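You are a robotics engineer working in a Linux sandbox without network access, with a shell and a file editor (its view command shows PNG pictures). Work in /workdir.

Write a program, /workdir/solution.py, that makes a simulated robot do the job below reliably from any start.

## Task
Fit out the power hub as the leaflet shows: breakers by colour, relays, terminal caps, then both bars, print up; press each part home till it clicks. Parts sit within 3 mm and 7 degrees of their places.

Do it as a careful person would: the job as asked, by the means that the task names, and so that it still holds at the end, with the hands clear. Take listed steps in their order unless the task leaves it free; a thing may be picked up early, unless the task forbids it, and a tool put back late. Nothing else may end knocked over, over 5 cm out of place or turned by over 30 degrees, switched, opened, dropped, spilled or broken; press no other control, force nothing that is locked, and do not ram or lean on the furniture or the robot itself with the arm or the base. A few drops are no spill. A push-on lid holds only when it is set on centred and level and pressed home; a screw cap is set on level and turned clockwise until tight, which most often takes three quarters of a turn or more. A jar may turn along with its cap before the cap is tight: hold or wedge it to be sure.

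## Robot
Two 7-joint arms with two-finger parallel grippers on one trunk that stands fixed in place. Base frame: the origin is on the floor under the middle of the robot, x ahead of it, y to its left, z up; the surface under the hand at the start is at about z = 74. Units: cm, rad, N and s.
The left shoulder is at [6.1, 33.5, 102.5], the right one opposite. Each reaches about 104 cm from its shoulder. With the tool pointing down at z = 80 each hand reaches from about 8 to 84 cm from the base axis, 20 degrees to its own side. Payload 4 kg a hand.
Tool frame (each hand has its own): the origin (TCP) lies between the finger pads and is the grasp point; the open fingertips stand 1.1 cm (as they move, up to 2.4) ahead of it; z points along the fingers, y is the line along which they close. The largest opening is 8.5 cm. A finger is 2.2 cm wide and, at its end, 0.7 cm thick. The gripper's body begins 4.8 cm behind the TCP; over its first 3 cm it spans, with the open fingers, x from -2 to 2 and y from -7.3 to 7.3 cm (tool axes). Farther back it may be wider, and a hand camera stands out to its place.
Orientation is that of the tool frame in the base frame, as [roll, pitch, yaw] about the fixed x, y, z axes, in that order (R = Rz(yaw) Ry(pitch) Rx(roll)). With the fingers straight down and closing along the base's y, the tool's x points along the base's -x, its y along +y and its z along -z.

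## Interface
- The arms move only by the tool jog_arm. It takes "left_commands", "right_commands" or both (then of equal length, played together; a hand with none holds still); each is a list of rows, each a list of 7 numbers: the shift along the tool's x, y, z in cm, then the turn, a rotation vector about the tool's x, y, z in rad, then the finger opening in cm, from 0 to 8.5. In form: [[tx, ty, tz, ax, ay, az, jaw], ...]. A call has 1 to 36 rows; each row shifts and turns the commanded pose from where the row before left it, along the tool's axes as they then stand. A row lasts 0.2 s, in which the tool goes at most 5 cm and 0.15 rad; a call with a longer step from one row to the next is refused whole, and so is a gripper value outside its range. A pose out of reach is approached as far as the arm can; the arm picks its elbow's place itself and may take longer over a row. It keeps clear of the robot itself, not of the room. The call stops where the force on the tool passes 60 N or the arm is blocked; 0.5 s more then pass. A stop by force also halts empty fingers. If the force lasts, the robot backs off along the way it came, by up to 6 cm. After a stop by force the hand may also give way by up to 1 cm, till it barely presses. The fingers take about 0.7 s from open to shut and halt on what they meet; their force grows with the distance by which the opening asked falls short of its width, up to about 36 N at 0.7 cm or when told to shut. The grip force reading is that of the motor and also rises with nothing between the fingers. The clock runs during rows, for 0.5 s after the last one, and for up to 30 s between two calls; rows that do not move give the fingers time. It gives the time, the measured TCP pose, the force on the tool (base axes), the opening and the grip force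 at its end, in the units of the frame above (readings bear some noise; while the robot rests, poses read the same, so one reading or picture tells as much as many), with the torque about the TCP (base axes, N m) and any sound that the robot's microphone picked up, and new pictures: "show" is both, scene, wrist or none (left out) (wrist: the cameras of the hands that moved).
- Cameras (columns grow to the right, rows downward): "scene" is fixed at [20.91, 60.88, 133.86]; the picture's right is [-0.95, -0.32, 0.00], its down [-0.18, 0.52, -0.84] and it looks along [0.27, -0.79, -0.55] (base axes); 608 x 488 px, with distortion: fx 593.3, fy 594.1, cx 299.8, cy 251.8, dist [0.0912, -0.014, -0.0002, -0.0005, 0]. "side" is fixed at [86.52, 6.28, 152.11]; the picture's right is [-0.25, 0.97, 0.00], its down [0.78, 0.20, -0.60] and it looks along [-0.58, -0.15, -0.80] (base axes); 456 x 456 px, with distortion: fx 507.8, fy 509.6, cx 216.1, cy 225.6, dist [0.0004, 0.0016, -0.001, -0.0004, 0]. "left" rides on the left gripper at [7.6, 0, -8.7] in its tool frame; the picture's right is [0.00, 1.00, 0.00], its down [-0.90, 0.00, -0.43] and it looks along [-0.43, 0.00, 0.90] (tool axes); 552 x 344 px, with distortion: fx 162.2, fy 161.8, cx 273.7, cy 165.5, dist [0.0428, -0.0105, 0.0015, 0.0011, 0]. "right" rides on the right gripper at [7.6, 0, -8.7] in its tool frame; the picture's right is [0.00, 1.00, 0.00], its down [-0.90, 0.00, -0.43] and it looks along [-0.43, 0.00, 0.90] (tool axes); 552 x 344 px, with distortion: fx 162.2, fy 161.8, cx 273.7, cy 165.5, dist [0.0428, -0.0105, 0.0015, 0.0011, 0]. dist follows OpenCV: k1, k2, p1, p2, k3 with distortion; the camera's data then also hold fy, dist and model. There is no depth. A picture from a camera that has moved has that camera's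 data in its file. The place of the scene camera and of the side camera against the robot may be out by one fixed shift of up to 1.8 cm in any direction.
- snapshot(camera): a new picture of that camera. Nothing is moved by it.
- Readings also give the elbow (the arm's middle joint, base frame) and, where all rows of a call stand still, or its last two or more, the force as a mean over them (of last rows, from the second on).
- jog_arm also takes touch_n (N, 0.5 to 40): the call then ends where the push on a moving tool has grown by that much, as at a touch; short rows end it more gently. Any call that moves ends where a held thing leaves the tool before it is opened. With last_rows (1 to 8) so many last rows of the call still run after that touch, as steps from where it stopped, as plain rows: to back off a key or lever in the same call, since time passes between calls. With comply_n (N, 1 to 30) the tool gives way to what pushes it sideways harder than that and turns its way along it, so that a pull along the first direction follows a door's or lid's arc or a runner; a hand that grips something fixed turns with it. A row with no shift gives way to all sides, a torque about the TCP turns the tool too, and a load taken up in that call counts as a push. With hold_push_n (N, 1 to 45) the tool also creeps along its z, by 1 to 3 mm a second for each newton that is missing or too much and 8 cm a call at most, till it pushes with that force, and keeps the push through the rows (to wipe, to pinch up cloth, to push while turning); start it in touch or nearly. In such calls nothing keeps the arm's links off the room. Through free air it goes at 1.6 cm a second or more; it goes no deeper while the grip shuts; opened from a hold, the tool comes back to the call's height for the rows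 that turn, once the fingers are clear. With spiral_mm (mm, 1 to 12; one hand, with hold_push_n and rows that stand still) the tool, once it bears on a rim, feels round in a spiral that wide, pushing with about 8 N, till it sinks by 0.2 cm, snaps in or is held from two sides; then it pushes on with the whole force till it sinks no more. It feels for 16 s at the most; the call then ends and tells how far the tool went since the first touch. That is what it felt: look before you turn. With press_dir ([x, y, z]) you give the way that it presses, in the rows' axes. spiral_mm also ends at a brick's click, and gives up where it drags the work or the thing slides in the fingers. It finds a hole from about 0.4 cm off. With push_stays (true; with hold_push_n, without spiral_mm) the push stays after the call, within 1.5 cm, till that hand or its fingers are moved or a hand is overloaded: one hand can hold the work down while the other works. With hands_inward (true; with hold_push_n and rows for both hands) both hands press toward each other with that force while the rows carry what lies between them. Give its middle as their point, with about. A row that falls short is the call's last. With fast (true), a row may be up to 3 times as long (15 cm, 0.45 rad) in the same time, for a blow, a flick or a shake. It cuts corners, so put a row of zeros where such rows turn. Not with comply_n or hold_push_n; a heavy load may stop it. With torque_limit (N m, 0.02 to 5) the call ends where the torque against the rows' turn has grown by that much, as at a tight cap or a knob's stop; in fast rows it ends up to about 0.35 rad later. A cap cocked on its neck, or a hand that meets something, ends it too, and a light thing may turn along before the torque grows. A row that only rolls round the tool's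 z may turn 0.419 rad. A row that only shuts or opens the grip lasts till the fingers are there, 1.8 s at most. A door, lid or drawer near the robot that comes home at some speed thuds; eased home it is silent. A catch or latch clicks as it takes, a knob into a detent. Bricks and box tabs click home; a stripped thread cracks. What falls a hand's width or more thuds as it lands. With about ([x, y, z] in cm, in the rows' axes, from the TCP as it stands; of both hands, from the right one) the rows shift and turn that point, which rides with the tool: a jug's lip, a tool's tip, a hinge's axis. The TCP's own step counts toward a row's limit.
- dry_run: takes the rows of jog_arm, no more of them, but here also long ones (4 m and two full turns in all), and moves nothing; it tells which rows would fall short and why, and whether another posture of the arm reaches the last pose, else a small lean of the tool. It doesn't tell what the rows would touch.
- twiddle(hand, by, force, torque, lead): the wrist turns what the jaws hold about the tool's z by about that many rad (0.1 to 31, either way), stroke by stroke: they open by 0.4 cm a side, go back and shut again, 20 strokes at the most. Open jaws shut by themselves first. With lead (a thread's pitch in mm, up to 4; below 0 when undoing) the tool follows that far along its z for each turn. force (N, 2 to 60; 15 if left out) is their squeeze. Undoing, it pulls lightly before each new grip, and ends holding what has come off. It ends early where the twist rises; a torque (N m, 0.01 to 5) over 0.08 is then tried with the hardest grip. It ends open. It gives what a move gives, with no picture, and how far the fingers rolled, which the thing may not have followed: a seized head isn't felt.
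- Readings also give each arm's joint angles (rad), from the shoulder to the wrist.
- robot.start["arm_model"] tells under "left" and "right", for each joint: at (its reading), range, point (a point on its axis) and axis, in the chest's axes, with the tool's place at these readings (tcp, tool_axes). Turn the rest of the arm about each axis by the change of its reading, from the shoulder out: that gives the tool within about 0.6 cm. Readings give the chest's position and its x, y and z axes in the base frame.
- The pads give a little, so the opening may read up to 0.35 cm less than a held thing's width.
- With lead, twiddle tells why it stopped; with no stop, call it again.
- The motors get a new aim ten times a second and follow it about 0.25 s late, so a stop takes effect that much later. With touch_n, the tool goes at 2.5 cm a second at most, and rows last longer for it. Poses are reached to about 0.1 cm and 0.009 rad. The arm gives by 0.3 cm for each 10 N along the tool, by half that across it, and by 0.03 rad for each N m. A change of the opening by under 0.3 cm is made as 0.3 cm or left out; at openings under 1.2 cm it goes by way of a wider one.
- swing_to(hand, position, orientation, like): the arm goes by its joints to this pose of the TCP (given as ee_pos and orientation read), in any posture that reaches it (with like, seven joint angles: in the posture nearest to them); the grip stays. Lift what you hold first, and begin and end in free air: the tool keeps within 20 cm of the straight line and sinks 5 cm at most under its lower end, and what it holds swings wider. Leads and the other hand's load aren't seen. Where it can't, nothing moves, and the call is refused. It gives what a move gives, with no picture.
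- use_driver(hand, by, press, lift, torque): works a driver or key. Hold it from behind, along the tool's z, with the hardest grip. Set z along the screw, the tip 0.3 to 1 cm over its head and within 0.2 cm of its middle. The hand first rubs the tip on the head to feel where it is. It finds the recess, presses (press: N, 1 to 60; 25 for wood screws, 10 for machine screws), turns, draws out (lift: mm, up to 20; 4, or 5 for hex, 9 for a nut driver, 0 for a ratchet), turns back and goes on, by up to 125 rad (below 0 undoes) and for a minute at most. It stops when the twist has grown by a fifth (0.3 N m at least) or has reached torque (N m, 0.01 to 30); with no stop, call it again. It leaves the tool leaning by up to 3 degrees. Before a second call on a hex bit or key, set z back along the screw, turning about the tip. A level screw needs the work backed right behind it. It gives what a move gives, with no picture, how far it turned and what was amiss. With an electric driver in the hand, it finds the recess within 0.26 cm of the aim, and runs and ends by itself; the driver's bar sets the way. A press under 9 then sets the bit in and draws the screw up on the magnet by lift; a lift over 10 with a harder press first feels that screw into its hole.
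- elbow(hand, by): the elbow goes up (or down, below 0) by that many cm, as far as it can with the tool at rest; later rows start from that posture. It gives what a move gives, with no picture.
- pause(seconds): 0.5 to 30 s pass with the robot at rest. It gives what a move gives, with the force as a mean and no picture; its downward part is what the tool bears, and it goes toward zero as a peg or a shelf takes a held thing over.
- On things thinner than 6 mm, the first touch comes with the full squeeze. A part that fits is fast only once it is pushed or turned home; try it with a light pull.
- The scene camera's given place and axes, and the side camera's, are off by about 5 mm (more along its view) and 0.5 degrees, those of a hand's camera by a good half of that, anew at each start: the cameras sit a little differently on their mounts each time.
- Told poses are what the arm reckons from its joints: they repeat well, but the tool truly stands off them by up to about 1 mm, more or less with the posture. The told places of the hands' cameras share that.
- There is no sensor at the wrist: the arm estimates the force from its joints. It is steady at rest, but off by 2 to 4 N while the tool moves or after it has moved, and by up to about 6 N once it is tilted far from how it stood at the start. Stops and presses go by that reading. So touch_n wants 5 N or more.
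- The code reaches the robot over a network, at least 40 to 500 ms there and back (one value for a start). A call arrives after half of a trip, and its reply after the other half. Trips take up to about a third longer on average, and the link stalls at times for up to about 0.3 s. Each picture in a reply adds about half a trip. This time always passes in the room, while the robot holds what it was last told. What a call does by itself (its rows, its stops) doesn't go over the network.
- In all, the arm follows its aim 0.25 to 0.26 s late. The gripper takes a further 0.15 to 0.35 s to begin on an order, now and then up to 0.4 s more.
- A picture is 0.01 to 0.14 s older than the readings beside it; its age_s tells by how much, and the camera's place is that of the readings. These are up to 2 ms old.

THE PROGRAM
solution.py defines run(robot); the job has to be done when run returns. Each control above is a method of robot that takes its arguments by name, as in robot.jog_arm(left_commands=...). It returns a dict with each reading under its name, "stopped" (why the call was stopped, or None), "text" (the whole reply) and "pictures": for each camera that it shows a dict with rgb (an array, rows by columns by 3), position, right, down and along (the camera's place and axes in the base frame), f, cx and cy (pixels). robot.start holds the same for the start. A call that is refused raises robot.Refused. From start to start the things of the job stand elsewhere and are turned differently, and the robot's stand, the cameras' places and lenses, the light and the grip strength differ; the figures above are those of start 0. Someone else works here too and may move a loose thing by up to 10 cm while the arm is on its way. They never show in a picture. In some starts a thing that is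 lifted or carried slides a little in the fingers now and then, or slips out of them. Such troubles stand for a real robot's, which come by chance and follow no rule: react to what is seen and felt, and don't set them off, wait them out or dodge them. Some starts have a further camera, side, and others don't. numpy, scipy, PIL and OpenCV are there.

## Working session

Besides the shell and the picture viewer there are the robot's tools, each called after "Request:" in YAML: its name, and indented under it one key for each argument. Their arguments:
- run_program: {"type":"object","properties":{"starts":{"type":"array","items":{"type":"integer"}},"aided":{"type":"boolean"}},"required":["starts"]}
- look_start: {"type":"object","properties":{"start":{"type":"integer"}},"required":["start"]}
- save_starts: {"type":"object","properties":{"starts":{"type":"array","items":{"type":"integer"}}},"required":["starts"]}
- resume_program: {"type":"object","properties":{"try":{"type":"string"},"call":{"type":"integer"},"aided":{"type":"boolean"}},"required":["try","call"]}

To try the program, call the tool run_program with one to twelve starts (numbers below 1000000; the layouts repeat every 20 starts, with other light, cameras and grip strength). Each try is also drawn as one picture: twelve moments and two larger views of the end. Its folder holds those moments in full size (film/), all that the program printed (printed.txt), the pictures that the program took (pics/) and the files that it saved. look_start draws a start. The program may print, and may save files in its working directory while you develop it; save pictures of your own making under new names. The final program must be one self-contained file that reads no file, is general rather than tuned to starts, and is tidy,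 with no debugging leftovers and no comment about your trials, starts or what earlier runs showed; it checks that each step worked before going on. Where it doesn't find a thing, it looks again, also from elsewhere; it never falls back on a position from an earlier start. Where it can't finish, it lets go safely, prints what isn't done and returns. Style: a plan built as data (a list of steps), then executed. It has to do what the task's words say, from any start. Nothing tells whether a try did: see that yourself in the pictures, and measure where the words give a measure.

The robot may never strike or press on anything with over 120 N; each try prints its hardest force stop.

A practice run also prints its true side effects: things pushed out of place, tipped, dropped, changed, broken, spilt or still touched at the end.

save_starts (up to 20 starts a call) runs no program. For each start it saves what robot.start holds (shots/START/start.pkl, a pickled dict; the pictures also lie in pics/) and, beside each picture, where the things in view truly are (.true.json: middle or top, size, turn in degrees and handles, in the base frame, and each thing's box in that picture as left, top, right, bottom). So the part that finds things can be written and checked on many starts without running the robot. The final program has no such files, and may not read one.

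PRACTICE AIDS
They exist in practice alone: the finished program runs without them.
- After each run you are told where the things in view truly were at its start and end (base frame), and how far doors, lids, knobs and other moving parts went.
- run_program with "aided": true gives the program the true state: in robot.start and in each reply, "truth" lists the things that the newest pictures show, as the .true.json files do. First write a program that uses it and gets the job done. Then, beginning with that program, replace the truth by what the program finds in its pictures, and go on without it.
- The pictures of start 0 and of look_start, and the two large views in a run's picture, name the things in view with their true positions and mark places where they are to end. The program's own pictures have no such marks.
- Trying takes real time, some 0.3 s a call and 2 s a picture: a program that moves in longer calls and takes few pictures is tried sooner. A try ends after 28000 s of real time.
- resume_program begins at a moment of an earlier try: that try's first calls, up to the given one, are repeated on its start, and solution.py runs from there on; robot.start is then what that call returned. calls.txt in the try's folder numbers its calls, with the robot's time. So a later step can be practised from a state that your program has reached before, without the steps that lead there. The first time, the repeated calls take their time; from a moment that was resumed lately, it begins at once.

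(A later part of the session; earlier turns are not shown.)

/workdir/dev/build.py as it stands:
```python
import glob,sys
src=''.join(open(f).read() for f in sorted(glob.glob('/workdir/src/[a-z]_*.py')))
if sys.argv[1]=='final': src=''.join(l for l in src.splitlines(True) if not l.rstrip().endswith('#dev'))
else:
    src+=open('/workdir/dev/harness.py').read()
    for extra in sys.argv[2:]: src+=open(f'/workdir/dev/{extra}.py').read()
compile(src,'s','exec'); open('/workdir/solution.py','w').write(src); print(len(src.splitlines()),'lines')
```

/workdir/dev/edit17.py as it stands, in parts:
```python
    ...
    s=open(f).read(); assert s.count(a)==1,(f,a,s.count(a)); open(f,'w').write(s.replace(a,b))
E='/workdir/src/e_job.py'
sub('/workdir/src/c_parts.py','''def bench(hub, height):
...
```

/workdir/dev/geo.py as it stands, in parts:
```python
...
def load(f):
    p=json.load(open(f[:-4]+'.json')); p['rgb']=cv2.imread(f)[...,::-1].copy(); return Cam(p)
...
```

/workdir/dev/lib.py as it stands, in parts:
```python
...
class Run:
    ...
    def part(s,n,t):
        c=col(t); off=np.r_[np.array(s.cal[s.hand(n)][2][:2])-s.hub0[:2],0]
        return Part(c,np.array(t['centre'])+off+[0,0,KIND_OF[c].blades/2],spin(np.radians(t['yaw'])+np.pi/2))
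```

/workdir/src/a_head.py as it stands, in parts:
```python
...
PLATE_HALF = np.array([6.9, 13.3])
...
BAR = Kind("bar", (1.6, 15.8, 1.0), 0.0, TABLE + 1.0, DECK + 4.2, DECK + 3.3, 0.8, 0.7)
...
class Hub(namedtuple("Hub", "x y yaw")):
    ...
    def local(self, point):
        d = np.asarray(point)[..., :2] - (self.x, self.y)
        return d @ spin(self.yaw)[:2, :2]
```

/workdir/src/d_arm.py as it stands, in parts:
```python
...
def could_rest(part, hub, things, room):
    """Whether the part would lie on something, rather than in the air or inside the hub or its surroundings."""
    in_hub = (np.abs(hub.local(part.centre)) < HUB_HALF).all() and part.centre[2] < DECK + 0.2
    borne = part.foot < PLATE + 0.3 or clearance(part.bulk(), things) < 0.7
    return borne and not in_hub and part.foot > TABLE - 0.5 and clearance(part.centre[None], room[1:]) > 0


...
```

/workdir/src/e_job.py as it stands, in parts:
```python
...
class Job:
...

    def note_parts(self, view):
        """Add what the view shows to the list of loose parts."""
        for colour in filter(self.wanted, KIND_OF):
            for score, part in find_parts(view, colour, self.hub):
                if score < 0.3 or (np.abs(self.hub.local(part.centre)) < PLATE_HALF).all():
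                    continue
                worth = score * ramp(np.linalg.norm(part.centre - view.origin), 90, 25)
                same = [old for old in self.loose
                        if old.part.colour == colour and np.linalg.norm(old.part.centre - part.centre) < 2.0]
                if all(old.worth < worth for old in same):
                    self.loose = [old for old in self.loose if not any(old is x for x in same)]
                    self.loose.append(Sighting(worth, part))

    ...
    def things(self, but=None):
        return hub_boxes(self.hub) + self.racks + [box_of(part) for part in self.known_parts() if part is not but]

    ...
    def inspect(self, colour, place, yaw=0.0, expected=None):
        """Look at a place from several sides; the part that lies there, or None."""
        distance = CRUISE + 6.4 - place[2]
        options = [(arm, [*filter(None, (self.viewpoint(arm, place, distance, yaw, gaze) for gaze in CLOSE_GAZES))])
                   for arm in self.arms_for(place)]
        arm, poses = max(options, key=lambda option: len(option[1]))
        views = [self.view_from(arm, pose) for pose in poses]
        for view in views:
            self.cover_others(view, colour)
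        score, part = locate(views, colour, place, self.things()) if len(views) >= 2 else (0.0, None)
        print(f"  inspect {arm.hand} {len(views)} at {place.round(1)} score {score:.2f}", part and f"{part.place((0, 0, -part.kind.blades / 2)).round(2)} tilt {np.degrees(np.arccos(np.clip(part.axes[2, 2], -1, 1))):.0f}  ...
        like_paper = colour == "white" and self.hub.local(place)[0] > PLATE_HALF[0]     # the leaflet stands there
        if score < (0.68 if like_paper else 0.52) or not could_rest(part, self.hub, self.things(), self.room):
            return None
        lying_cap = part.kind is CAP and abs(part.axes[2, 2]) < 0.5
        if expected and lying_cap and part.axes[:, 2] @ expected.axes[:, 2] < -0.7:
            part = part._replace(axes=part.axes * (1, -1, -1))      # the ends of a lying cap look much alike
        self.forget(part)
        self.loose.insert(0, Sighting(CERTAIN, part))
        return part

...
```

Request:
run_program:
  starts: [57,76,170,174]

```text
start 57: the program ran to its end; ended at 74 s after 19 calls; force stops 0; side effects: none; picture: runs/035_start57/film.png
truly, at the start (base frame, cm): relay middle [74.6, 20.8, 76.5], turned 11.0 degrees; relay middle [72.8, -26.0, 76.5], turned -1.0 degrees; orange breaker middle [65.2, 18.9, 76.4], turned 11.0 degrees; green breaker middle [55.2, -25.7, 76.4], turned -1.0 degrees; orange breaker middle [53.4, 16.5, 76.4], turned 11.0 degrees; yellow breaker middle [63.2, -25.8, 76.4], turned -1.0 degrees; green breaker middle [51.2, -25.7, 76.4], turned -1.0 degrees; yellow breaker middle [57.3, 17.3, 76.4], turned 11.0 degrees; orange breaker middle [67.2, -25.9, 76.4], turned -1.0 degrees; green breaker middle [61.2, 18.1, 76.4], turned 11.0 degrees; orange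 breaker middle [69.1, 19.7, 76.4], turned 11.0 degrees; yellow breaker middle [59.2, -25.8, 76.4], turned -1.0 degrees; black terminal cap middle [52.8, -18.4, 75.0], turned -99.0 degrees; retaining bar middle [46.6, -12.3, 74.5], turned -97.0 degrees; red terminal cap middle [55.4, 9.1, 75.0], turned -83.0 degrees; retaining bar middle [56.2, -6.2, 74.5], turned -99.0 degrees
truly, at the end (base frame, cm): relay middle [74.6, 20.8, 76.5], turned 11.0 degrees; relay middle [72.8, -26.0, 76.5], turned -1.0 degrees; orange breaker middle [65.2, 18.9, 76.4], turned 11.0 degrees; green breaker middle [55.2, -25.7, 76.4], turned -1.0 degrees; orange breaker middle [53.4, 16.5, 76.4], turned 11.0 degrees; yellow breaker middle [63.2, -25.8, 76.4], turned -1.0 degrees; green breaker middle [51.2, -25.7, 76.4], turned -1.0 degrees; yellow breaker middle [57.3, 17.3, 76.4], turned 11.0 degrees; orange breaker middle [67.2, -25.9, 76.4], turned -1.0 degrees; green breaker middle [61.2, 18.1, 76.4], turned 11.0 degrees; orange breaker middle [69.1, 19.7, 76.4], turned 11.0 degrees; yellow breaker middle [59.2, -25.8, 76.4], turned -1.0 degrees; black terminal cap middle [52.8, -18.4, 75.0], turned -99.0 degrees; retaining bar middle [46.6, -12.3, 74.5], turned -97.0 degrees; red terminal cap middle [55.4, 9.1, 75.0], turned -83.0 degrees; retaining bar middle [56.2, -6.2, 74.5], turned -99.0 degrees
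The hub: surveyed
 calls 19 clock 74.0

start 76: the program ran to its end; ended at 74 s after 21 calls; force stops 0; side effects: none; picture: runs/035_start76/film.png
truly, at the start (base frame, cm): relay middle [79.4, 19.7, 76.5], turned 8.0 degrees; relay middle [71.1, -25.5, 76.5], turned -13.0 degrees; orange breaker middle [69.9, 18.4, 76.4], turned 8.0 degrees; green breaker middle [53.9, -21.6, 76.4], turned -13.0 degrees; orange breaker middle [58.0, 16.8, 76.4], turned 8.0 degrees; yellow breaker middle [61.7, -23.3, 76.4], turned -13.0 degrees; green breaker middle [50.0, -20.7, 76.4], turned -13.0 degrees; yellow breaker middle [62.0, 17.3, 76.4], turned 8.0 degrees; orange breaker middle [65.6, -24.2, 76.4], turned -13.0 degrees; green breaker middle [65.9, 17.9, 76.4], turned 8.0 degrees; orange breaker middle [73.8, 18.9, 76.4], turned 8.0 degrees; yellow breaker middle [57.8, -22.5, 76.4], turned -13.0 degrees; black terminal cap middle [48.4, -9.3, 75.0], turned 109.0 degrees; retaining bar middle [53.5, -6.6, 74.5], turned -98.0 degrees; red terminal cap middle [52.1, 6.7, 75.0], turned -17.0 degrees; retaining bar middle [61.1, -0.1, 74.5], turned -83.0 degrees
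truly, at the end (base frame, cm): relay middle [79.4, 19.7, 76.5], turned 8.0 degrees; relay middle [71.1, -25.5, 76.5], turned -13.0 degrees; orange breaker middle [69.9, 18.4, 76.4], turned 8.0 degrees; green breaker middle [53.9, -21.6, 76.4], turned -13.0 degrees; orange breaker middle [58.0, 16.8, 76.4], turned 8.0 degrees; yellow breaker middle [61.7, -23.3, 76.4], turned -13.0 degrees; green breaker middle [50.0, -20.7, 76.4], turned -13.0 degrees; yellow breaker middle [62.0, 17.3, 76.4], turned 8.0 degrees; orange breaker middle [65.6, -24.2, 76.4], turned -13.0 degrees; green breaker middle [65.9, 17.9, 76.4], turned 8.0 degrees; orange breaker middle [73.8, 18.9, 76.4], turned 8.0 degrees; yellow breaker middle [57.8, -22.5, 76.4], turned -13.0 degrees; black terminal cap middle [48.4, -9.3, 75.0], turned 109.0 degrees; retaining bar middle [53.5, -6.6, 74.5], turned -98.0 degrees; red terminal cap middle [52.1, 6.7, 75.0], turned -17.0 degrees; retaining bar middle [61.1, -0.1, 74.5], turned -83.0 degrees
The hub: surveyed
 calls 21 clock 74.0

start 170: the program ran to its end; ended at 65 s after 19 calls; force stops 0; side effects: none; picture: runs/035_start170/film.png
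truly, at the start (base frame, cm): relay middle [59.5, 25.9, 76.5], turned 19.0 degrees; relay middle [57.1, -19.9, 76.5], turned 5.0 degrees; orange breaker middle [50.4, 22.8, 76.4], turned 19.0 degrees; green breaker middle [39.6, -21.6, 76.4], turned 5.0 degrees; orange breaker middle [39.1, 18.9, 76.4], turned 19.0 degrees; yellow breaker middle [47.5, -20.8, 76.4], turned 5.0 degrees; green breaker middle [35.6, -22.0, 76.4], turned 5.0 degrees; yellow breaker middle [42.9, 20.2, 76.4], turned 19.0 degrees; orange breaker middle [51.5, -20.4, 76.4], turned 5.0 degrees; green breaker middle [46.6, 21.5, 76.4], turned 19.0 degrees; orange breaker middle [54.2, 24.1, 76.4], turned 19.0 degrees; yellow breaker middle [43.5, -21.2, 76.4], turned 5.0 degrees; black terminal cap middle [29.6, -16.0, 75.0], turned 9.0 degrees; retaining bar middle [31.3, 2.0, 74.5], turned -98.0 degrees; red terminal cap middle [29.9, 17.4, 75.0], turned -76.0 degrees; retaining bar middle [39.7, -7.8, 74.5], turned -81.0 degrees
truly, at the end (base frame, cm): relay middle [59.5, 25.9, 76.5], turned 19.0 degrees; relay middle [57.1, -19.9, 76.5], turned 5.0 degrees; orange breaker middle [50.4, 22.8, 76.4], turned 19.0 degrees; green breaker middle [39.6, -21.6, 76.4], turned 5.0 degrees; orange breaker middle [39.1, 18.9, 76.4], turned 19.0 degrees; yellow breaker middle [47.5, -20.8, 76.4], turned 5.0 degrees; green breaker middle [35.6, -22.0, 76.4], turned 5.0 degrees; yellow breaker middle [42.9, 20.2, 76.4], turned 19.0 degrees; orange breaker middle [51.5, -20.4, 76.4], turned 5.0 degrees; green breaker middle [46.6, 21.5, 76.4], turned 19.0 degrees; orange breaker middle [54.2, 24.1, 76.4], turned 19.0 degrees; yellow breaker middle [43.5, -21.2, 76.4], turned 5.0 degrees;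 black terminal cap middle [29.6, -16.0, 75.0], turned 9.0 degrees; retaining bar middle [31.3, 2.0, 74.5], turned -98.0 degrees; red terminal cap middle [29.9, 17.4, 75.0], turned -76.0 degrees; retaining bar middle [39.7, -7.8, 74.5], turned -81.0 degrees
The hub: surveyed
 calls 19 clock 65.2

start 174: the program ran to its end; ended at 76 s after 19 calls; force stops 0; side effects: none; picture: runs/035_start174/film.png
truly, at the start (base frame, cm): relay middle [70.1, 11.4, 76.5], turned -2.0 degrees; relay middle [62.0, -28.5, 76.5], turned -8.0 degrees; orange breaker middle [60.5, 11.7, 76.4], turned -2.0 degrees; green breaker middle [44.6, -26.1, 76.4], turned -8.0 degrees; orange breaker middle [48.5, 12.2, 76.4], turned -2.0 degrees; yellow breaker middle [52.5, -27.2, 76.4], turned -8.0 degrees; green breaker middle [40.6, -25.5, 76.4], turned -8.0 degrees; yellow breaker middle [52.5, 12.1, 76.4], turned -2.0 degrees; orange breaker middle [56.5, -27.7, 76.4], turned -8.0 degrees; green breaker middle [56.5, 11.9, 76.4], turned -2.0 degrees; orange breaker middle [64.5, 11.6, 76.4], turned -2.0 degrees; yellow breaker middle [48.6, -26.6, 76.4], turned -8.0 degrees; black terminal cap middle [39.3, -13.0, 75.0], turned 122.0 degrees; retaining bar middle [41.6, 1.5, 74.5], turned -108.0 degrees; red terminal cap middle [51.2, 5.4, 75.0], turned 106.0 degrees; retaining bar middle [49.2, -7.0, 74.5], turned -96.0 degrees
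truly, at the end (base frame, cm): relay middle [70.1, 11.4, 76.5], turned -2.0 degrees; relay middle [62.0, -28.5, 76.5], turned -8.0 degrees; orange breaker middle [60.5, 11.7, 76.4], turned -2.0 degrees; green breaker middle [44.6, -26.1, 76.4], turned -8.0 degrees; orange breaker middle [48.5, 12.2, 76.4], turned -2.0 degrees; yellow breaker middle [52.5, -27.2, 76.4], turned -8.0 degrees; green breaker middle [40.6, -25.5, 76.4], turned -8.0 degrees; yellow breaker middle [52.5, 12.1, 76.4], turned -2.0 degrees; orange breaker middle [56.5, -27.7, 76.4], turned -8.0 degrees; green breaker middle [56.5, 11.9, 76.4], turned -2.0 degrees; orange breaker middle [64.5, 11.6, 76.4], turned -2.0 degrees; yellow breaker middle [48.6, -26.6, 76.4], turned -8.0 degrees; black terminal cap middle [39.3, -13.0, 75.0], turned 122.0 degrees; retaining bar middle [41.6, 1.5, 74.5], turned -108.0 degrees; red terminal cap middle [51.2, 5.4, 75.0], turned 106.0 degrees; retaining bar middle [49.2, -7.0, 74.5], turned -96.0 degrees
The hub: surveyed
 calls 19 clock 75.2
```

```bash
cd /workdir && for s in 57 76 170 174; do grep -E "^loose" runs/035_start$s/log.txt | tail -1; grep ^racks runs/035_start$s/log.txt | tail -1 | sed 's/np.float64//g;s/array//g'; done; cd dev; python3 - <<'EOF'
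import pickle,numpy as np
for s in (57,76):
  L=pickle.load(open(f'../runs/035_start{s}/log.pkl','rb'))
  for n,name,k,r in L:
    h='left' if 'left_commands' in k or k.get('hand')=='left' else 'right'
    if k.get('show')=='wrist': print(s,n,h,r.get(h+'_ee_pos'),r.get(h+'_orientation'))
EOF
```

```text
loose bla:0.81:52.9,-18.3,-5 bla:0.29:72.4,-25.7,-1 blu:0.73:72.8,-25.8,89 blu:0.67:74.5,20.7,102 gre:0.92:55.3,-25.6,89 gre:0.80:61.2,18.0,100 gre:0.77:51.2,-25.6,91 ora:0.89:53.4,16.5,102 ora:0.89:67.2,-25.8,90 ora:0.83:65.1,18.8,101 ora:0.82:69.0,19.6,102 red:0.77:55.4,9.1,-3 whi:0.90:46.6,-12.1,174 whi:0.82:56.1,-6.3,171 whi:0.40:83.9,-21.6,85 whi:0.32:83.1,11.7,175 whi:0.28:82.8,8.6,176 yel:0.84:59.3,-25.7,91 yel:0.83:63.3,-25.7,90 yel:0.82:57.3,17.3,101
racks [(([64. , 18.6, 75. ]), (-78.8), (14.1)), (([ 62. , -25.7,  75. ]), (89.3), (14.1))]
loose bla:0.80:48.4,-9.4,8 bla:0.30:70.7,-25.1,6 bla:0.29:79.0,19.4,3 bla:0.23:72.9,-27.2,6 blu:0.84:71.0,-25.6,77 blu:0.71:79.5,19.6,100 gre:0.88:49.9,-20.8,78 gre:0.78:53.8,-21.7,77 gre:0.78:66.0,17.9,96 ora:0.89:65.5,-24.3,77 ora:0.86:73.9,18.9,98 ora:0.85:70.0,18.4,97 ora:0.85:58.1,16.9,98 ora:0.30:69.7,16.0,72 red:0.74:52.1,6.7,20 whi:0.88:61.1,-0.1,7 whi:0.86:53.5,-6.7,172 whi:0.33:89.7,-23.7,2 whi:0.28:89.5,-20.9,2 yel:0.82:61.7,-23.4,77 yel:0.82:57.8,-22.5,77 yel:0.78:62.1,17.4,98
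racks [(([68.8, 18.2, 75. ]), (97.3), (14.1)), (([ 60.5, -23.2,  75. ]), (77.1), (14.1))]
loose bla:0.82:29.6,-16.1,11 bla:0.29:59.2,25.3,16 bla:0.20:60.9,27.7,17 blu:0.77:57.0,-20.0,94 blu:0.69:59.6,25.9,109 gre:0.82:46.7,21.5,109 gre:0.78:39.5,-21.6,94 gre:0.72:35.5,-22.1,96 ora:0.85:50.5,22.7,109 ora:0.84:54.2,24.0,109 ora:0.83:51.4,-20.5,95 ora:0.83:39.1,18.8,109 red:0.79:30.0,17.3,11 whi:0.87:39.7,-7.8,9 whi:0.83:31.3,1.9,172 whi:0.43:68.7,-20.9,79 whi:0.40:67.1,-14.0,168 yel:0.79:47.5,-20.9,96 yel:0.76:42.9,20.2,110 yel:0.75:43.4,-21.3,95 yel:0.26:43.6,-19.1,89
racks [(([49.3, 22.4, 75. ]), (108.8), (14.1)), (([ 46.2, -21. ,  75. ]), (95.5), (14.1))]
loose bla:0.74:39.5,-12.9,3 bla:0.28:62.9,-29.9,-6 blu:0.76:62.1,-28.3,82 blu:0.76:70.1,11.4,88 gre:0.85:56.5,11.9,89 gre:0.82:40.7,-25.3,82 gre:0.71:44.7,-25.9,83 ora:0.87:48.5,12.3,88 ora:0.83:56.6,-27.5,82 ora:0.82:60.5,11.7,88 ora:0.82:64.4,11.6,89 red:0.67:51.2,5.4,0 whi:0.90:41.5,1.5,163 whi:0.81:49.2,-6.9,174 whi:0.45:78.6,-19.9,171 yel:0.86:52.7,-27.0,88 yel:0.85:52.6,12.1,92 yel:0.80:48.6,-26.5,82
racks [(([59.3, 11.8, 75. ]), (-92.4), (14.1)), (([ 51.4, -26.8,  75. ]), (82.0), (14.1))]
57 3 left [58.9, -0.01, 105.12] [-3.14, 0.002, -3.138]
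57 4 left [67.52, -6.45, 90.84] [3.14, 0.298, 3.14]
57 5 left [69.74, -6.11, 86.4] [3.141, 0.3, 3.14]
57 6 left [67.74, 0.75, 91.21] [-3.138, -0.202, -1.641]
57 7 left [67.16, -0.31, 84.64] [3.138, -0.099, -1.546]
57 8 left [62.65, -5.96, 87.26] [-3.141, 0.0, -0.038]
57 9 left [52.02, 8.01, 94.04] [-3.138, 0.002, -3.14]
57 10 left [66.88, 12.98, 93.79] [3.138, -0.002, 3.142]
57 11 left [67.86, 19.42, 94.0] [-3.14, 0.002, -1.646]
57 13 right [71.51, -5.99, 85.72] [-3.136, 0.098, -3.138]
57 14 right [69.89, -9.11, 92.23] [3.135, -0.002, 2.241]
57 15 right [67.24, -11.06, 85.29] [-3.134, 0.004, 1.539]
57 16 right [62.71, -6.24, 87.21] [-3.14, -0.002, 0.044]
57 17 right [51.99, -19.92, 93.82] [3.14, 0.002, -3.142]
57 18 right [65.24, -24.9, 94.1] [-3.138, 0.099, -3.141]
57 19 right [67.88, -31.32, 93.9] [3.14, 0.0, 1.641]
76 3 left [58.9, -0.02, 104.98] [3.138, 0.003, -3.136]
76 4 left [67.74, -6.47, 90.79] [-3.14, 0.196, 3.135]
76 5 left [65.23, 0.02, 105.0] [-3.138, 0.201, 3.142]
76 6 left [70.89, -6.26, 90.73] [3.138, 0.401, -3.138]
76 7 left [73.65, -6.27, 86.53] [3.14, 0.4, 3.138]
76 8 left [70.71, 0.43, 91.23] [-3.141, -0.201, -1.342]
76 9 left [68.8, -1.61, 84.74] [-3.14, -0.099, -0.941]
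76 10 left [66.55, -5.9, 86.76] [3.135, -0.1, -0.038]
76 11 left [57.15, 8.06, 94.01] [3.14, 0.0, 3.14]
76 12 left [70.35, 13.04, 94.01] [3.138, 0.099, 3.138]
76 13 left [73.08, 21.23, 93.54] [-3.138, -0.1, -1.644]
76 15 right [75.86, -6.05, 85.89] [3.14, 0.195, 3.138]
76 16 right [70.18, -3.01, 92.29] [-3.14, 0.502, 2.243]
76 17 right [72.48, -11.74, 84.65] [3.142, -0.098, 1.546]
76 18 right [67.91, -6.19, 87.4] [3.14, -0.002, 0.036]
76 19 right [56.86, -20.06, 93.84] [3.136, 0.005, -3.14]
76 20 right [66.31, -25.19, 94.01] [3.14, 0.292, 3.141]
76 21 right [72.57, -31.47, 93.84] [-3.141, 0.002, 1.646]
```

```bash
cd /workdir && cat > dev/edit18.py <<'EOF'
def sub(f,a,b):
    s=open(f).read(); assert s.count(a)==1,(f,a,s.count(a)); open(f,'w').write(s.replace(a,b))
E='/workdir/src/e_job.py'
sub(E,'''        like_paper = colour == "white" and self.hub.local(place)[0] > PLATE_HALF[0]     # the leaflet stands there
        if score < (0.68 if like_paper else 0.52) or not could_rest(part, self.hub, self.things(), self.room):
''','''        if score < 0.52 or self.may_be_paper(score, part) or not could_rest(part, self.hub, self.things(), self.room):
''')
sub(E,'''    def note_parts(self, view):
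''','''    def may_be_paper(self, score, part):
        """Whether what looks like a bar may be the margin of the leaflet behind the hub."""
        return part.kind is BAR and score < 0.68 and self.hub.local(part.centre)[0] > PLATE_HALF[0]

    def note_parts(self, view):
''')
sub(E,'''                if score < 0.3 or (np.abs(self.hub.local(part.centre)) < PLATE_HALF).all():
''','''                on_hub = (np.abs(self.hub.local(part.centre)) < PLATE_HALF).all()
                if score < 0.3 or on_hub or self.may_be_paper(score, part):
''')
EOF
python3 dev/edit18.py; python3 dev/build.py dev drops; cat > dev/verify.py <<'EOF'
import sys,re,glob
H={0:(52.5,-6),1:(52.5,-1),2:(52.5,-6),3:(52.5,4),4:(52.5,4),5:(57.5,-6),6:(62.5,-1),7:(62.5,-6),8:(67.5,-1),9:(62.5,-1),10:(52.5,-1),11:(57.5,4),12:(57.5,-6),13:(52.5,-6),14:(62.5,-6),15:(52.5,4),16:(72.5,-6),17:(67.5,-6),18:(62.5,-6),19:(62.5,4)}
print(H)
EOF
rm dev/verify.py; ls runs/033_start62; head -c 600 runs/033_start62/printed.txt
```

```text
2031 lines
calls.txt
film
film.png
log.pkl
log.txt
pics
printed.txt
solution.py
 white bar at -3.8 cm in the near row: the fingers closed to 0.0 cm instead of 1.6
The hub is fitted out.
 calls 321 clock 722.4
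```

Request:
run_program:
  starts: [96,97,88,115,110,134]

```text
start 96: the program ran to its end; ended at 1950 s after 812 calls; force stops 0; side effects: none; picture: runs/036_start96/film.png
truly, at the start (base frame, cm): relay middle [79.4, 19.7, 76.5], turned 8.0 degrees; relay middle [71.1, -25.5, 76.5], turned -13.0 degrees; orange breaker middle [69.9, 18.4, 76.4], turned 8.0 degrees; green breaker middle [53.9, -21.6, 76.4], turned -13.0 degrees; orange breaker middle [58.0, 16.8, 76.4], turned 8.0 degrees; yellow breaker middle [61.7, -23.3, 76.4], turned -13.0 degrees; green breaker middle [50.0, -20.7, 76.4], turned -13.0 degrees; yellow breaker middle [62.0, 17.3, 76.4], turned 8.0 degrees; orange breaker middle [65.6, -24.2, 76.4], turned -13.0 degrees; green breaker middle [65.9, 17.9, 76.4], turned 8.0 degrees; orange breaker middle [73.8, 18.9, 76.4], turned 8.0 degrees; yellow breaker middle [57.8, -22.5, 76.4], turned -13.0 degrees; black terminal cap middle [48.4, -9.3, 75.0], turned 109.0 degrees; retaining bar middle [53.5, -6.6, 74.5], turned -98.0 degrees; red terminal cap middle [52.1, 6.7, 75.0], turned -17.0 degrees; retaining bar middle [61.1, -0.1, 74.5], turned -83.0 degrees
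truly, at the end (base frame, cm): relay middle [56.8, -6.0, 75.3], turned 180.0 degrees; relay middle [75.5, 0.2, 77.9], turned 90.0 degrees; orange breaker middle [69.5, -5.0, 77.7], turned -90.0 degrees; green breaker middle [75.5, -9.8, 77.7], turned 90.0 degrees; orange breaker middle [75.5, -12.2, 77.7], turned -90.0 degrees; yellow breaker middle [69.5, -12.2, 77.7], turned 90.0 degrees; green breaker middle [69.5, -14.6, 77.7], turned 90.0 degrees; yellow breaker middle [75.5, -5.0, 77.7], turned 90.0 degrees; orange breaker middle [69.5, -9.8, 77.7], turned 90.0 degrees; green breaker middle [69.5, -7.4, 77.7], turned -89.0 degrees; orange breaker middle [75.5, -7.4, 77.7], turned 90.0 degrees; yellow breaker middle [75.5, -14.6, 77.7], turned 90.0 degrees; black terminal cap middle [48.4, -9.3, 75.0], turned 109.0 degrees; retaining bar middle [53.5, -6.6, 74.5], turned -98.0 degrees; red terminal cap middle [52.1, 6.7, 75.0], turned -17.0 degrees; retaining bar middle [61.1, -0.1, 74.5], turned -83.0 degrees

 orange breaker at -6.2 cm in the far row: the orange part isn't where it was
 blue relay at 6.2 cm in the near row: the part couldn't be turned upright
 blue relay at 6.2 cm in the near row: the part couldn't be turned upright
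 blue relay at 6.2 cm in the near row: the part couldn't be turned upright
 blue relay at 6.2 cm in the near row: the part couldn't be turned upright
 blue relay at 6.2 cm in the near row: the part couldn't be turned upright
 blue relay at 6.2 cm in the near row: the part couldn't be turned upright
Not done: fit the blue relay at 6.2 cm in the near row; check the relays; fit the red cap at 10.3 cm in the far row; fit the black cap at 10.3 cm in the near row; check t
 calls 812 clock 1950.3

start 97: the program ran to its end; ended at 990 s after 725 calls; force stops 0; side effects: none; picture: runs/036_start97/film.png
truly, at the start (base frame, cm): relay middle [74.6, 20.8, 76.5], turned 11.0 degrees; relay middle [72.8, -25.9, 76.5], turned -1.0 degrees; orange breaker middle [65.2, 18.9, 76.4], turned 11.0 degrees; green breaker middle [55.2, -25.7, 76.4], turned -1.0 degrees; orange breaker middle [53.4, 16.5, 76.4], turned 11.0 degrees; yellow breaker middle [63.2, -25.8, 76.4], turned -1.0 degrees; green breaker middle [51.2, -25.7, 76.4], turned -1.0 degrees; yellow breaker middle [57.3, 17.3, 76.4], turned 11.0 degrees; orange breaker middle [67.2, -25.9, 76.4], turned -1.0 degrees; green breaker middle [61.2, 18.1, 76.4], turned 11.0 degrees; orange breaker middle [69.1, 19.7, 76.4], turned 11.0 degrees; yellow breaker middle [59.2, -25.8, 76.4], turned -1.0 degrees; black terminal cap middle [52.8, -18.4, 75.0], turned -99.0 degrees; retaining bar middle [46.6, -12.2, 74.5], turned -97.0 degrees; red terminal cap middle [55.4, 9.2, 75.0], turned -83.0 degrees; retaining bar middle [56.2, -6.2, 74.5], turned -99.0 degrees
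truly, at the end (base frame, cm): relay middle [64.5, 0.2, 77.9], turned 90.0 degrees; relay middle [70.5, 0.2, 77.9], turned 90.0 degrees; orange breaker middle [64.5, -5.0, 77.7], turned -90.0 degrees; green breaker middle [64.5, -14.6, 77.7], turned 90.0 degrees; orange breaker middle [70.5, -12.2, 77.7], turned 90.0 degrees; yellow breaker middle [70.5, -14.6, 77.7], turned 90.0 degrees; green breaker middle [70.5, -9.8, 77.7], turned 90.0 degrees; yellow breaker middle [70.5, -5.0, 77.7], turned -90.0 degrees; orange breaker middle [70.5, -7.4, 77.7], turned 90.0 degrees; green breaker middle [64.5, -7.4, 77.7], turned -90.0 degrees; orange breaker middle [64.5, -9.8, 77.7], turned -90.0 degrees; yellow breaker middle [64.5, -12.2, 77.7], turned 90.0 degrees; black terminal cap middle [64.5, 4.3, 78.2], turned -90.0 degrees; retaining bar middle [70.5, -9.8, 80.0], turned -90.0 degrees; red terminal cap middle [70.5, 4.3, 78.2], turned -81.0 degrees; retaining bar middle [64.5, -9.8, 80.0], turned -90.0 degrees
 black cap at 10.3 cm in the near row: the black part isn't where it was
The hub is fitted out.
 calls 725 clock 990.2

start 88: the program ran to its end; ended at 1084 s after 742 calls; force stops 0; side effects: none; picture: runs/036_start88/film.png
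truly, at the start (base frame, cm): relay middle [67.4, 25.0, 76.5], turned 11.0 degrees; relay middle [70.9, -21.2, 76.5], turned 4.0 degrees; orange breaker middle [58.0, 23.1, 76.4], turned 11.0 degrees; green breaker middle [53.4, -22.5, 76.4], turned 4.0 degrees; orange breaker middle [46.3, 20.7, 76.4], turned 11.0 degrees; yellow breaker middle [61.4, -21.9, 76.4], turned 4.0 degrees; green breaker middle [49.4, -22.8, 76.4], turned 4.0 degrees; yellow breaker middle [50.2, 21.5, 76.4], turned 11.0 degrees; orange breaker middle [65.4, -21.6, 76.4], turned 4.0 degrees; green breaker middle [54.1, 22.3, 76.4], turned 11.0 degrees; orange breaker middle [62.0, 23.9, 76.4], turned 11.0 degrees; yellow breaker middle [57.4, -22.2, 76.4], turned 4.0 degrees; black terminal cap middle [54.7, -14.4, 75.0], turned -113.0 degrees; retaining bar middle [50.9, 0.4, 74.5], turned -92.0 degrees; red terminal cap middle [46.6, 6.0, 75.0], turned -19.0 degrees; retaining bar middle [56.0, -2.0, 74.5], turned -86.0 degrees
truly, at the end (base frame, cm): relay middle [70.5, 5.2, 77.9], turned 90.0 degrees; relay middle [64.5, 5.2, 77.9], turned 90.0 degrees; orange breaker middle [64.5, 0.0, 77.7], turned -90.0 degrees; green breaker middle [70.5, -4.8, 77.7], turned 90.0 degrees; orange breaker middle [70.5, -2.4, 77.7], turned -90.0 degrees; yellow breaker middle [70.5, -9.6, 77.7], turned 90.0 degrees; green breaker middle [64.5, -9.6, 77.7], turned 90.0 degrees; yellow breaker middle [70.5, 0.0, 77.7], turned -91.0 degrees; orange breaker middle [70.5, -7.2, 77.7], turned -91.0 degrees; green breaker middle [64.5, -2.4, 77.7], turned -90.0 degrees; orange breaker middle [64.5, -4.8, 77.7], turned -90.0 degrees; yellow breaker middle [64.5, -7.2, 77.7], turned 90.0 degrees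; black terminal cap middle [64.5, 9.3, 78.2], turned -112.0 degrees; retaining bar middle [64.5, -4.8, 80.0], turned -90.0 degrees; red terminal cap middle [70.5, 9.3, 78.2], turned -98.0 degrees; retaining bar middle [70.5, -4.8, 80.0], turned -90.0 degrees
The hub is fitted out.
 calls 742 clock 1083.8

start 115: the program ran to its end; ended at 1337 s after 1015 calls; force stops 0; side effects: none; picture: runs/036_start115/film.png
truly, at the start (base frame, cm): relay middle [55.3, 26.9, 76.5], turned 6.0 degrees; relay middle [54.7, -16.9, 76.5], turned 0.0 degrees; orange breaker middle [45.7, 25.9, 76.4], turned 6.0 degrees; green breaker middle [37.1, -16.7, 76.4], turned 0.0 degrees; orange breaker middle [33.8, 24.7, 76.4], turned 6.0 degrees; yellow breaker middle [45.1, -16.8, 76.4], turned 0.0 degrees; green breaker middle [33.1, -16.7, 76.4], turned 0.0 degrees; yellow breaker middle [37.8, 25.1, 76.4], turned 6.0 degrees; orange breaker middle [49.1, -16.8, 76.4], turned 0.0 degrees; green breaker middle [41.8, 25.5, 76.4], turned 6.0 degrees; orange breaker middle [49.7, 26.4, 76.4], turned 6.0 degrees; yellow breaker middle [41.1, -16.8, 76.4], turned 0.0 degrees; black terminal cap middle [36.5, -10.0, 75.0], turned -179.0 degrees; retaining bar middle [35.7, 3.3, 74.5], turned -68.0 degrees; red terminal cap middle [38.1, 13.8, 75.0], turned 83.0 degrees; retaining bar middle [43.3, 9.6, 74.8], turned -80.0 degrees
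truly, at the end (base frame, cm): relay middle [55.5, 10.2, 77.9], turned -90.0 degrees; relay middle [49.5, 10.2, 77.9], turned -90.0 degrees; orange breaker middle [49.5, 0.2, 77.7], turned -90.0 degrees; green breaker middle [49.5, -4.6, 77.7], turned 90.0 degrees; orange breaker middle [49.5, 5.0, 77.7], turned -90.0 degrees; yellow breaker middle [49.5, -2.2, 77.7], turned 90.0 degrees; green breaker middle [55.5, 0.2, 77.7], turned 91.0 degrees; yellow breaker middle [55.5, 5.0, 77.7], turned -90.0 degrees; orange breaker middle [55.5, -2.2, 77.7], turned -90.0 degrees; green breaker middle [49.5, 2.6, 77.7], turned -90.0 degrees; orange breaker middle [55.5, 2.6, 77.7], turned -90.0 degrees; yellow breaker middle [55.5, -4.6, 77.7], turned 90.0 degrees; black terminal cap middle [49.5, 14.3, 78.2], turned -179.0 degrees; retaining bar middle [55.5, 0.2, 80.0], turned -90.0 degrees; red terminal cap middle [55.5, 14.3, 78.2], turned 82.0 degrees; retaining bar middle [49.5, 0.2, 80.0], turned -90.0 degrees
 white bar at -3.8 cm in the far row: the part couldn't be turned upright
The hub is fitted out.
 calls 1015 clock 1337.3

start 110: the program ran to its end; ended at 957 s after 465 calls; force stops 0; side effects: none; picture: runs/036_start110/film.png
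truly, at the start (base frame, cm): relay middle [59.5, 25.9, 76.5], turned 19.0 degrees; relay middle [57.1, -19.9, 76.5], turned 5.0 degrees; orange breaker middle [50.4, 22.8, 76.4], turned 19.0 degrees; green breaker middle [39.6, -21.6, 76.4], turned 5.0 degrees; orange breaker middle [39.1, 18.9, 76.4], turned 19.0 degrees; yellow breaker middle [47.5, -20.8, 76.4], turned 5.0 degrees; green breaker middle [35.6, -22.0, 76.4], turned 5.0 degrees; yellow breaker middle [42.9, 20.2, 76.4], turned 19.0 degrees; orange breaker middle [51.5, -20.4, 76.4], turned 5.0 degrees; green breaker middle [46.6, 21.5, 76.4], turned 19.0 degrees; orange breaker middle [54.2, 24.1, 76.4], turned 19.0 degrees; yellow breaker middle [43.5, -21.2, 76.4], turned 5.0 degrees; black terminal cap middle [29.6, -16.0, 75.0], turned 9.0 degrees; retaining bar middle [31.3, 2.0, 74.5], turned -98.0 degrees; red terminal cap middle [29.9, 17.4, 75.0], turned -76.0 degrees; retaining bar middle [39.7, -7.8, 74.5], turned -81.0 degrees
truly, at the end (base frame, cm): relay middle [49.5, 5.2, 77.9], turned 90.0 degrees; relay middle [55.5, 5.2, 77.9], turned -90.0 degrees; orange breaker middle [55.5, -2.4, 77.7], turned -90.0 degrees; green breaker middle [55.5, -4.8, 77.7], turned 90.0 degrees; orange breaker middle [49.5, -4.8, 77.7], turned -90.0 degrees; yellow breaker middle [55.5, -9.6, 77.7], turned 90.0 degrees; green breaker middle [49.5, -9.6, 77.7], turned -90.0 degrees; yellow breaker middle [55.5, 0.0, 77.7], turned -90.0 degrees; orange breaker middle [55.5, -7.2, 77.7], turned 90.0 degrees; green breaker middle [49.5, -2.4, 77.7], turned -90.0 degrees; orange breaker middle [49.5, 0.0, 77.7], turned -90.0 degrees; yellow breaker middle [49.5, -7.2, 77.7], turned 90.0 degrees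; black terminal cap middle [49.5, 9.3, 78.2], turned 8.0 degrees; retaining bar middle [55.5, -4.8, 80.0], turned -90.0 degrees; red terminal cap middle [55.5, 9.3, 78.2], turned -11.0 degrees; retaining bar middle [49.5, -4.8, 80.0], turned -90.0 degrees
The hub is fitted out.
 calls 465 clock 957.1

start 134: the program ran to its end; ended at 2254 s after 771 calls; force stops 0; side effects: none; picture: runs/036_start134/film.png
truly, at the start (base frame, cm): relay middle [70.1, 11.4, 76.5], turned -2.0 degrees; relay middle [62.0, -28.5, 76.5], turned -8.0 degrees; orange breaker middle [60.5, 11.7, 76.4], turned -2.0 degrees; green breaker middle [44.6, -26.1, 76.4], turned -8.0 degrees; orange breaker middle [48.5, 12.2, 76.4], turned -2.0 degrees; yellow breaker middle [52.5, -27.2, 76.4], turned -8.0 degrees; green breaker middle [40.6, -25.5, 76.4], turned -8.0 degrees; yellow breaker middle [52.5, 12.1, 76.4], turned -2.0 degrees; orange breaker middle [56.5, -27.7, 76.4], turned -8.0 degrees; green breaker middle [56.5, 11.9, 76.4], turned -2.0 degrees; orange breaker middle [64.5, 11.6, 76.4], turned -2.0 degrees; yellow breaker middle [48.6, -26.6, 76.4], turned -8.0 degrees; black terminal cap middle [39.3, -13.0, 75.0], turned 122.0 degrees; retaining bar middle [41.6, 1.5, 74.5], turned -108.0 degrees; red terminal cap middle [51.2, 5.4, 75.0], turned 106.0 degrees; retaining bar middle [49.2, -7.0, 74.5], turned -96.0 degrees
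truly, at the end (base frame, cm): relay middle [65.5, 0.3, 77.9], turned 90.0 degrees; relay middle [59.5, 0.2, 77.9], turned -90.0 degrees; orange breaker middle [65.5, -12.2, 77.7], turned 90.0 degrees; green breaker middle [59.5, -14.6, 77.7], turned 90.0 degrees; orange breaker middle [65.5, -7.4, 77.7], turned 91.0 degrees; yellow breaker middle [65.5, -5.0, 77.7], turned 90.0 degrees; green breaker middle [65.5, -9.8, 77.7], turned 90.0 degrees; yellow breaker middle [65.5, -14.6, 77.7], turned 90.0 degrees; orange breaker middle [59.5, -9.8, 77.7], turned 90.0 degrees; green breaker middle [59.5, -7.4, 77.7], turned 90.0 degrees; orange breaker middle [59.5, -5.0, 77.7], turned 89.0 degrees; yellow breaker middle [59.5, -12.2, 77.7], turned 90.0 degrees; black terminal cap middle [39.3, -13.0, 75.0], turned 122.0 degrees; retaining bar middle [41.6, 1.5, 74.5], turned -108.0 degrees; red terminal cap middle [44.3, -6.1, 75.1], turned 90.0 degrees; retaining bar middle [49.2, -7.0, 74.5], turned -96.0 degrees
 red cap at 10.3 cm in the far row: the part couldn't be turned upright
 red cap at 10.3 cm in the far row: the part couldn't be turned upright
 red cap at 10.3 cm in the far row: the part couldn't be turned upright
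 red cap at 10.3 cm in the far row: the part couldn't be turned upright
 red cap at 10.3 cm in the far row: the part couldn't be turned upright
 red cap at 10.3 cm in the far row: the part couldn't be turned upright
Not done: fit the red cap at 10.3 cm in the far row; fit the black cap at 10.3 cm in the near row; check the caps; fit the white bar at -3.8 cm in the far row; fit the wh
 calls 771 clock 2253.8
```

```bash
cd /workdir && f(){ sed 's/np.float64//g;s/array//g' | grep -vE "^loose|^racks|  spots|gripped|    !" | cut -c1-150; }; awk '/== Seat\(colour=.blue., u=-3/{f=1} f' runs/036_start96/log.txt | f | head -24; echo ......; awk '/== Seat\(colour=.red/{f=1} f' runs/036_start134/log.txt | f | head -26;  echo ......; awk '/== Seat\(colour=.white/{f=1} f' runs/036_start115/log.txt | f | head -22
```

```text
== Seat(colour='blue', u=-3.0, v=6.2)
  look left 0.64 moved [-0.17 -0.02  0.  ] -2.7 at [78.66 20.89 77.15] yaw 110.3 rack 0.0
  grip gap 2.58 off [-0.03  0.06  0.07] F [-0.43 -0.37 -0.04] lean -0.15>-0.15 yaw 3.50>1.57 cost 2.8
  rack (2651, np.float32(0.189), np.float32(0.123))
  DROPPED at [73.6 10.  87. ]
Could not yet fit the blue relay at 6.2 cm in the near row: DROPPED
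  inspect left 4 at [78.5 14.5 76.3] score 0.69 [77.87 14.68 75.3 ] tilt 90 foot 74.00 []
== Seat(colour='blue', u=-3.0, v=6.2)
  draw [ 2.3 -3.9  0. ] 1.7999999999999998 Pose(at=([77.75215252, 14.61024754, 78.74283096]), yaw=(0.0), lean=0.3)
  inspect left 3 at [80.  11.9 75.3] score 0.68 [80.3  10.93 75.3 ] tilt 90 foot 74.00 []
  grip gap 2.58 off [-0.01 -0.02  0.08] F [-1.5   0.29 -0.65] lean 0.25>0.25 yaw -0.12>-0.00 cost 4.8
  inspect right 4 at [57.4 -6.  75.4] score 0.70 [56.83 -6.01 75.3 ] tilt 90 foot 74.00 []
  grip gap 2.58 off [0.02 0.02 0.09] F [ 1.89 -0.86  2.12] lean 0.00>-0.00 yaw -0.01>-0.00 cost 1.5
  inspect right 4 at [57.2 -6.  75.3] score 0.73 [56.74 -6.07 75.3 ] tilt 90 foot 74.00 []
  grip gap 2.58 off [-0.02  0.    0.02] F [ 1.87 -0.78  2.35] lean 0.00>-0.00 yaw -0.01>-0.00 cost 1.5
  inspect right 4 at [57.3 -6.  75.3] score 0.72 [56.78 -6.07 75.3 ] tilt 90 foot 74.00 []
  grip gap 2.58 off [0.08 0.02 0.07] F [ 1.11 -1.97  2.04] lean 0.00>-0.00 yaw -0.00>-0.00 cost 1.5
  inspect right 4 at [57.2 -6.  75.3] score 0.73 [56.61 -6.1  75.3 ] tilt 90 foot 74.00 []
  grip gap 2.58 off [ 0.02 -0.01  0.06] F [ 3.   -1.52  1.47] lean 0.00>-0.00 yaw -0.01>-0.00 cost 1.5
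  inspect right 4 at [57.3 -6.  75.4] score 0.71 [56.72 -6.08 75.3 ] tilt 90 foot 74.00 []
Could not yet fit the blue relay at 6.2 cm in the near row: the part couldn't be turned upright
== Seat(colour='blue', u=-3.0, v=6.2)
  grip gap 2.58 off [ 0.03 -0.04 -0.03] F [ 0.54 -0.98  2.7 ] lean 0.00>-0.00 yaw -0.01>-0.00 cost 1.5
  inspect right 4 at [57.4 -6.  75.5] score 0.73 [56.73 -6.04 75.3 ] tilt 90 foot 74.00 []
......
== Seat(colour='red', u=3.0, v=10.3)
  look right 0.80 moved [0.05 0.03 0.  ] 3.4 at [51.27  5.43 75.  ] yaw -0.4 rack 0.0
  grip gap 2.2 off [-0.04 -0.01  0.03] F [1.11 1.52 1.96] lean 0.05>0.05 yaw 0.00>0.00 cost 3.8
  DROPPED at [65.4  4.3 87. ]
Could not yet fit the red cap at 10.3 cm in the far row: DROPPED
  inspect left 4 at [65.3 17.  76.3] score 0.82 [65.6 17.6 75.1] tilt 90 foot 74.00 []
== Seat(colour='red', u=3.0, v=10.3)
  grip gap 2.16 off [0.07 0.01 0.02] F [-0.75  0.31  0.68] lean 0.00>-0.00 yaw 0.07>-0.00 cost 4.5
  inspect right 4 at [44.5 -6.  75.2] score 0.80 [44.54 -6.06 75.1 ] tilt 90 foot 74.00 []
  grip gap 2.2 off [-0.01 -0.05 -0.05] F [0.4  1.67 2.02] lean 0.00>-0.00 yaw 0.02>-0.00 cost 2.9
  inspect right 4 at [44.6 -6.1 75.1] score 0.80 [44.61 -5.98 75.1 ] tilt 90 foot 74.00 []
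  grip gap 2.16 off [0.02 0.   0.07] F [0.05 1.2  1.99] lean 0.00>-0.00 yaw 0.00>-0.00 cost 2.9
  inspect right 4 at [44.4 -6.  75.2] score 0.78 [44.49 -6.12 75.1 ] tilt 90 foot 74.00 []
  grip gap 2.2 off [ 0.04  0.01 -0.05] F [ 1.15 -0.1   2.08] lean 0.00>-0.00 yaw 0.01>-0.00 cost 2.9
  inspect right 4 at [44.4 -6.  75.2] score 0.78 [44.49 -6.02 75.1 ] tilt 90 foot 74.00 []
  grip gap 2.16 off [ 0.02 -0.03  0.05] F [-1.55  0.84  1.29] lean 0.00>-0.00 yaw 0.01>-0.00 cost 2.9
  inspect right 4 at [44.5 -6.  75.2] score 0.79 [44.41 -5.96 75.1 ] tilt 90 foot 74.00 []
  grip gap 2.2 off [ 0.01  0.02 -0.01] F [-0.8   0.69  0.65] lean 0.00>-0.00 yaw 0.01>-0.00 cost 2.9
  inspect right 4 at [44.5 -6.  75.1] score 0.79 [44.53 -6.03 75.09] tilt 90 foot 74.00 []
Could not yet fit the red cap at 10.3 cm in the far row: the part couldn't be turned upright
== Seat(colour='red', u=3.0, v=10.3)
  grip gap 2.2 off [-0.04 -0.    0.04] F [0.19 1.9  0.51] lean 0.00>-0.00 yaw -0.01>0.00 cost 2.9
  inspect right 4 at [44.6 -6.  75.1] score 0.79 [44.6  -6.08 75.1 ] tilt 90 foot 74.00 []
  grip gap 2.2 off [ 0.06 -0.03  0.05] F [0.25 0.56 1.27] lean 0.00>-0.00 yaw 0.00>-0.00 cost 2.9
  inspect right 4 at [44.6 -6.1 75.2] score 0.78 [44.56 -6.15 75.09] tilt 90 foot 74.00 []
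  grip gap 2.16 off [-0.05  0.06 -0.02] F [1.06 1.76 0.62] lean 0.00>-0.00 yaw -0.01>-0.00 cost 3.7
......
== Seat(colour='white', u=3.0, v=-3.8)
  look left 0.95 moved [ 0.04 -0.02  0.  ] -0.1 at [35.77  3.2  74.5 ] yaw 22.2 rack 0.0
  grip gap 1.6 off [ 0.01  0.03 -0.01] F [-0.16 -0.69  0.06] lean 0.00>0.00 yaw 1.96>1.57 cost 5.7
  DROPPED at [55.4  0.3 87. ]
Could not yet fit the white bar at -3.8 cm in the far row: DROPPED
  inspect left 4 at [51.9 -0.6 76.3] score 0.82 [51.95  0.21 78.  ] tilt 90 foot 77.20 []
== Seat(colour='white', u=3.0, v=-3.8)
  draw [-0.  -4.5  0. ] 11.91336553726294 Pose(at=([51.95286898,  0.20541842, 81.05014524]), yaw=(-1.5707963267948961), lean=0.0)
  inspect right 4 at [52.  -2.9 78. ] score 0.85 [51.97 -2.21 78.  ] tilt 90 foot 77.20 []
  draw [-0.  -4.5  0. ] 8.660786929647259 Pose(at=([51.9749183 , -2.21456981, 81.05000088]), yaw=(-1.570796326794897), lean=0.0)
  inspect right 4 at [52.  -5.4 78. ] score 0.86 [52.08 -5.54 78.  ] tilt 90 foot 77.20 []
  draw [-0.  -4.5  0. ] 3.6235222152292956 Pose(at=([52.08406   , -5.53938353, 81.0499998 ]), yaw=(-2.0943951023931957), lean=0.0)
  inspect right 4 at [52.1 -8.7 78. ] score 0.88 [52.13 -8.69 77.94] tilt 90 foot 75.86 []
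  draw [-0.  -4.5  0. ] 0.0 Pose(at=([52.12603678, -8.6879293 , 80.99765832]), yaw=(0.0), lean=0.0)
  inspect right 4 at [ 52.1 -11.8  77.9] score 0.88 [ 52.   -10.23  77.64] tilt 90 foot 75.82 []
  draw [-0.  -4.5  0. ] 0.0 Pose(at=([ 52.00134621, -10.22581877,  80.69532148]), yaw=(0.0), lean=0.0)
  inspect right 4 at [ 52.  -13.4  77.6] score 0.63 [ 51.65 -12.02  77.54] tilt 90 foot 76.74 []
  grip gap 1.01 off [0.03 0.01 0.07] F [-0.5  -0.2  -0.15] lean 0.00>0.00 yaw -1.64>-0.00 cost 15.6
  inspect right 4 at [31.5 -5.  75.8] score 0.80 [31.25 -4.78 74.8 ] tilt 90 foot 74.00 []
Could not yet fit the white bar at -3.8 cm in the far row: the part couldn't be turned upright
== Seat(colour='white', u=3.0, v=-3.8)
  draw [0.  2.5 0. ] 0.9433835613075099 Pose(at=([31.24771121, -3.52727105, 77.85000022]), yaw=(-1.5723059355125164), lean=0.0)
```

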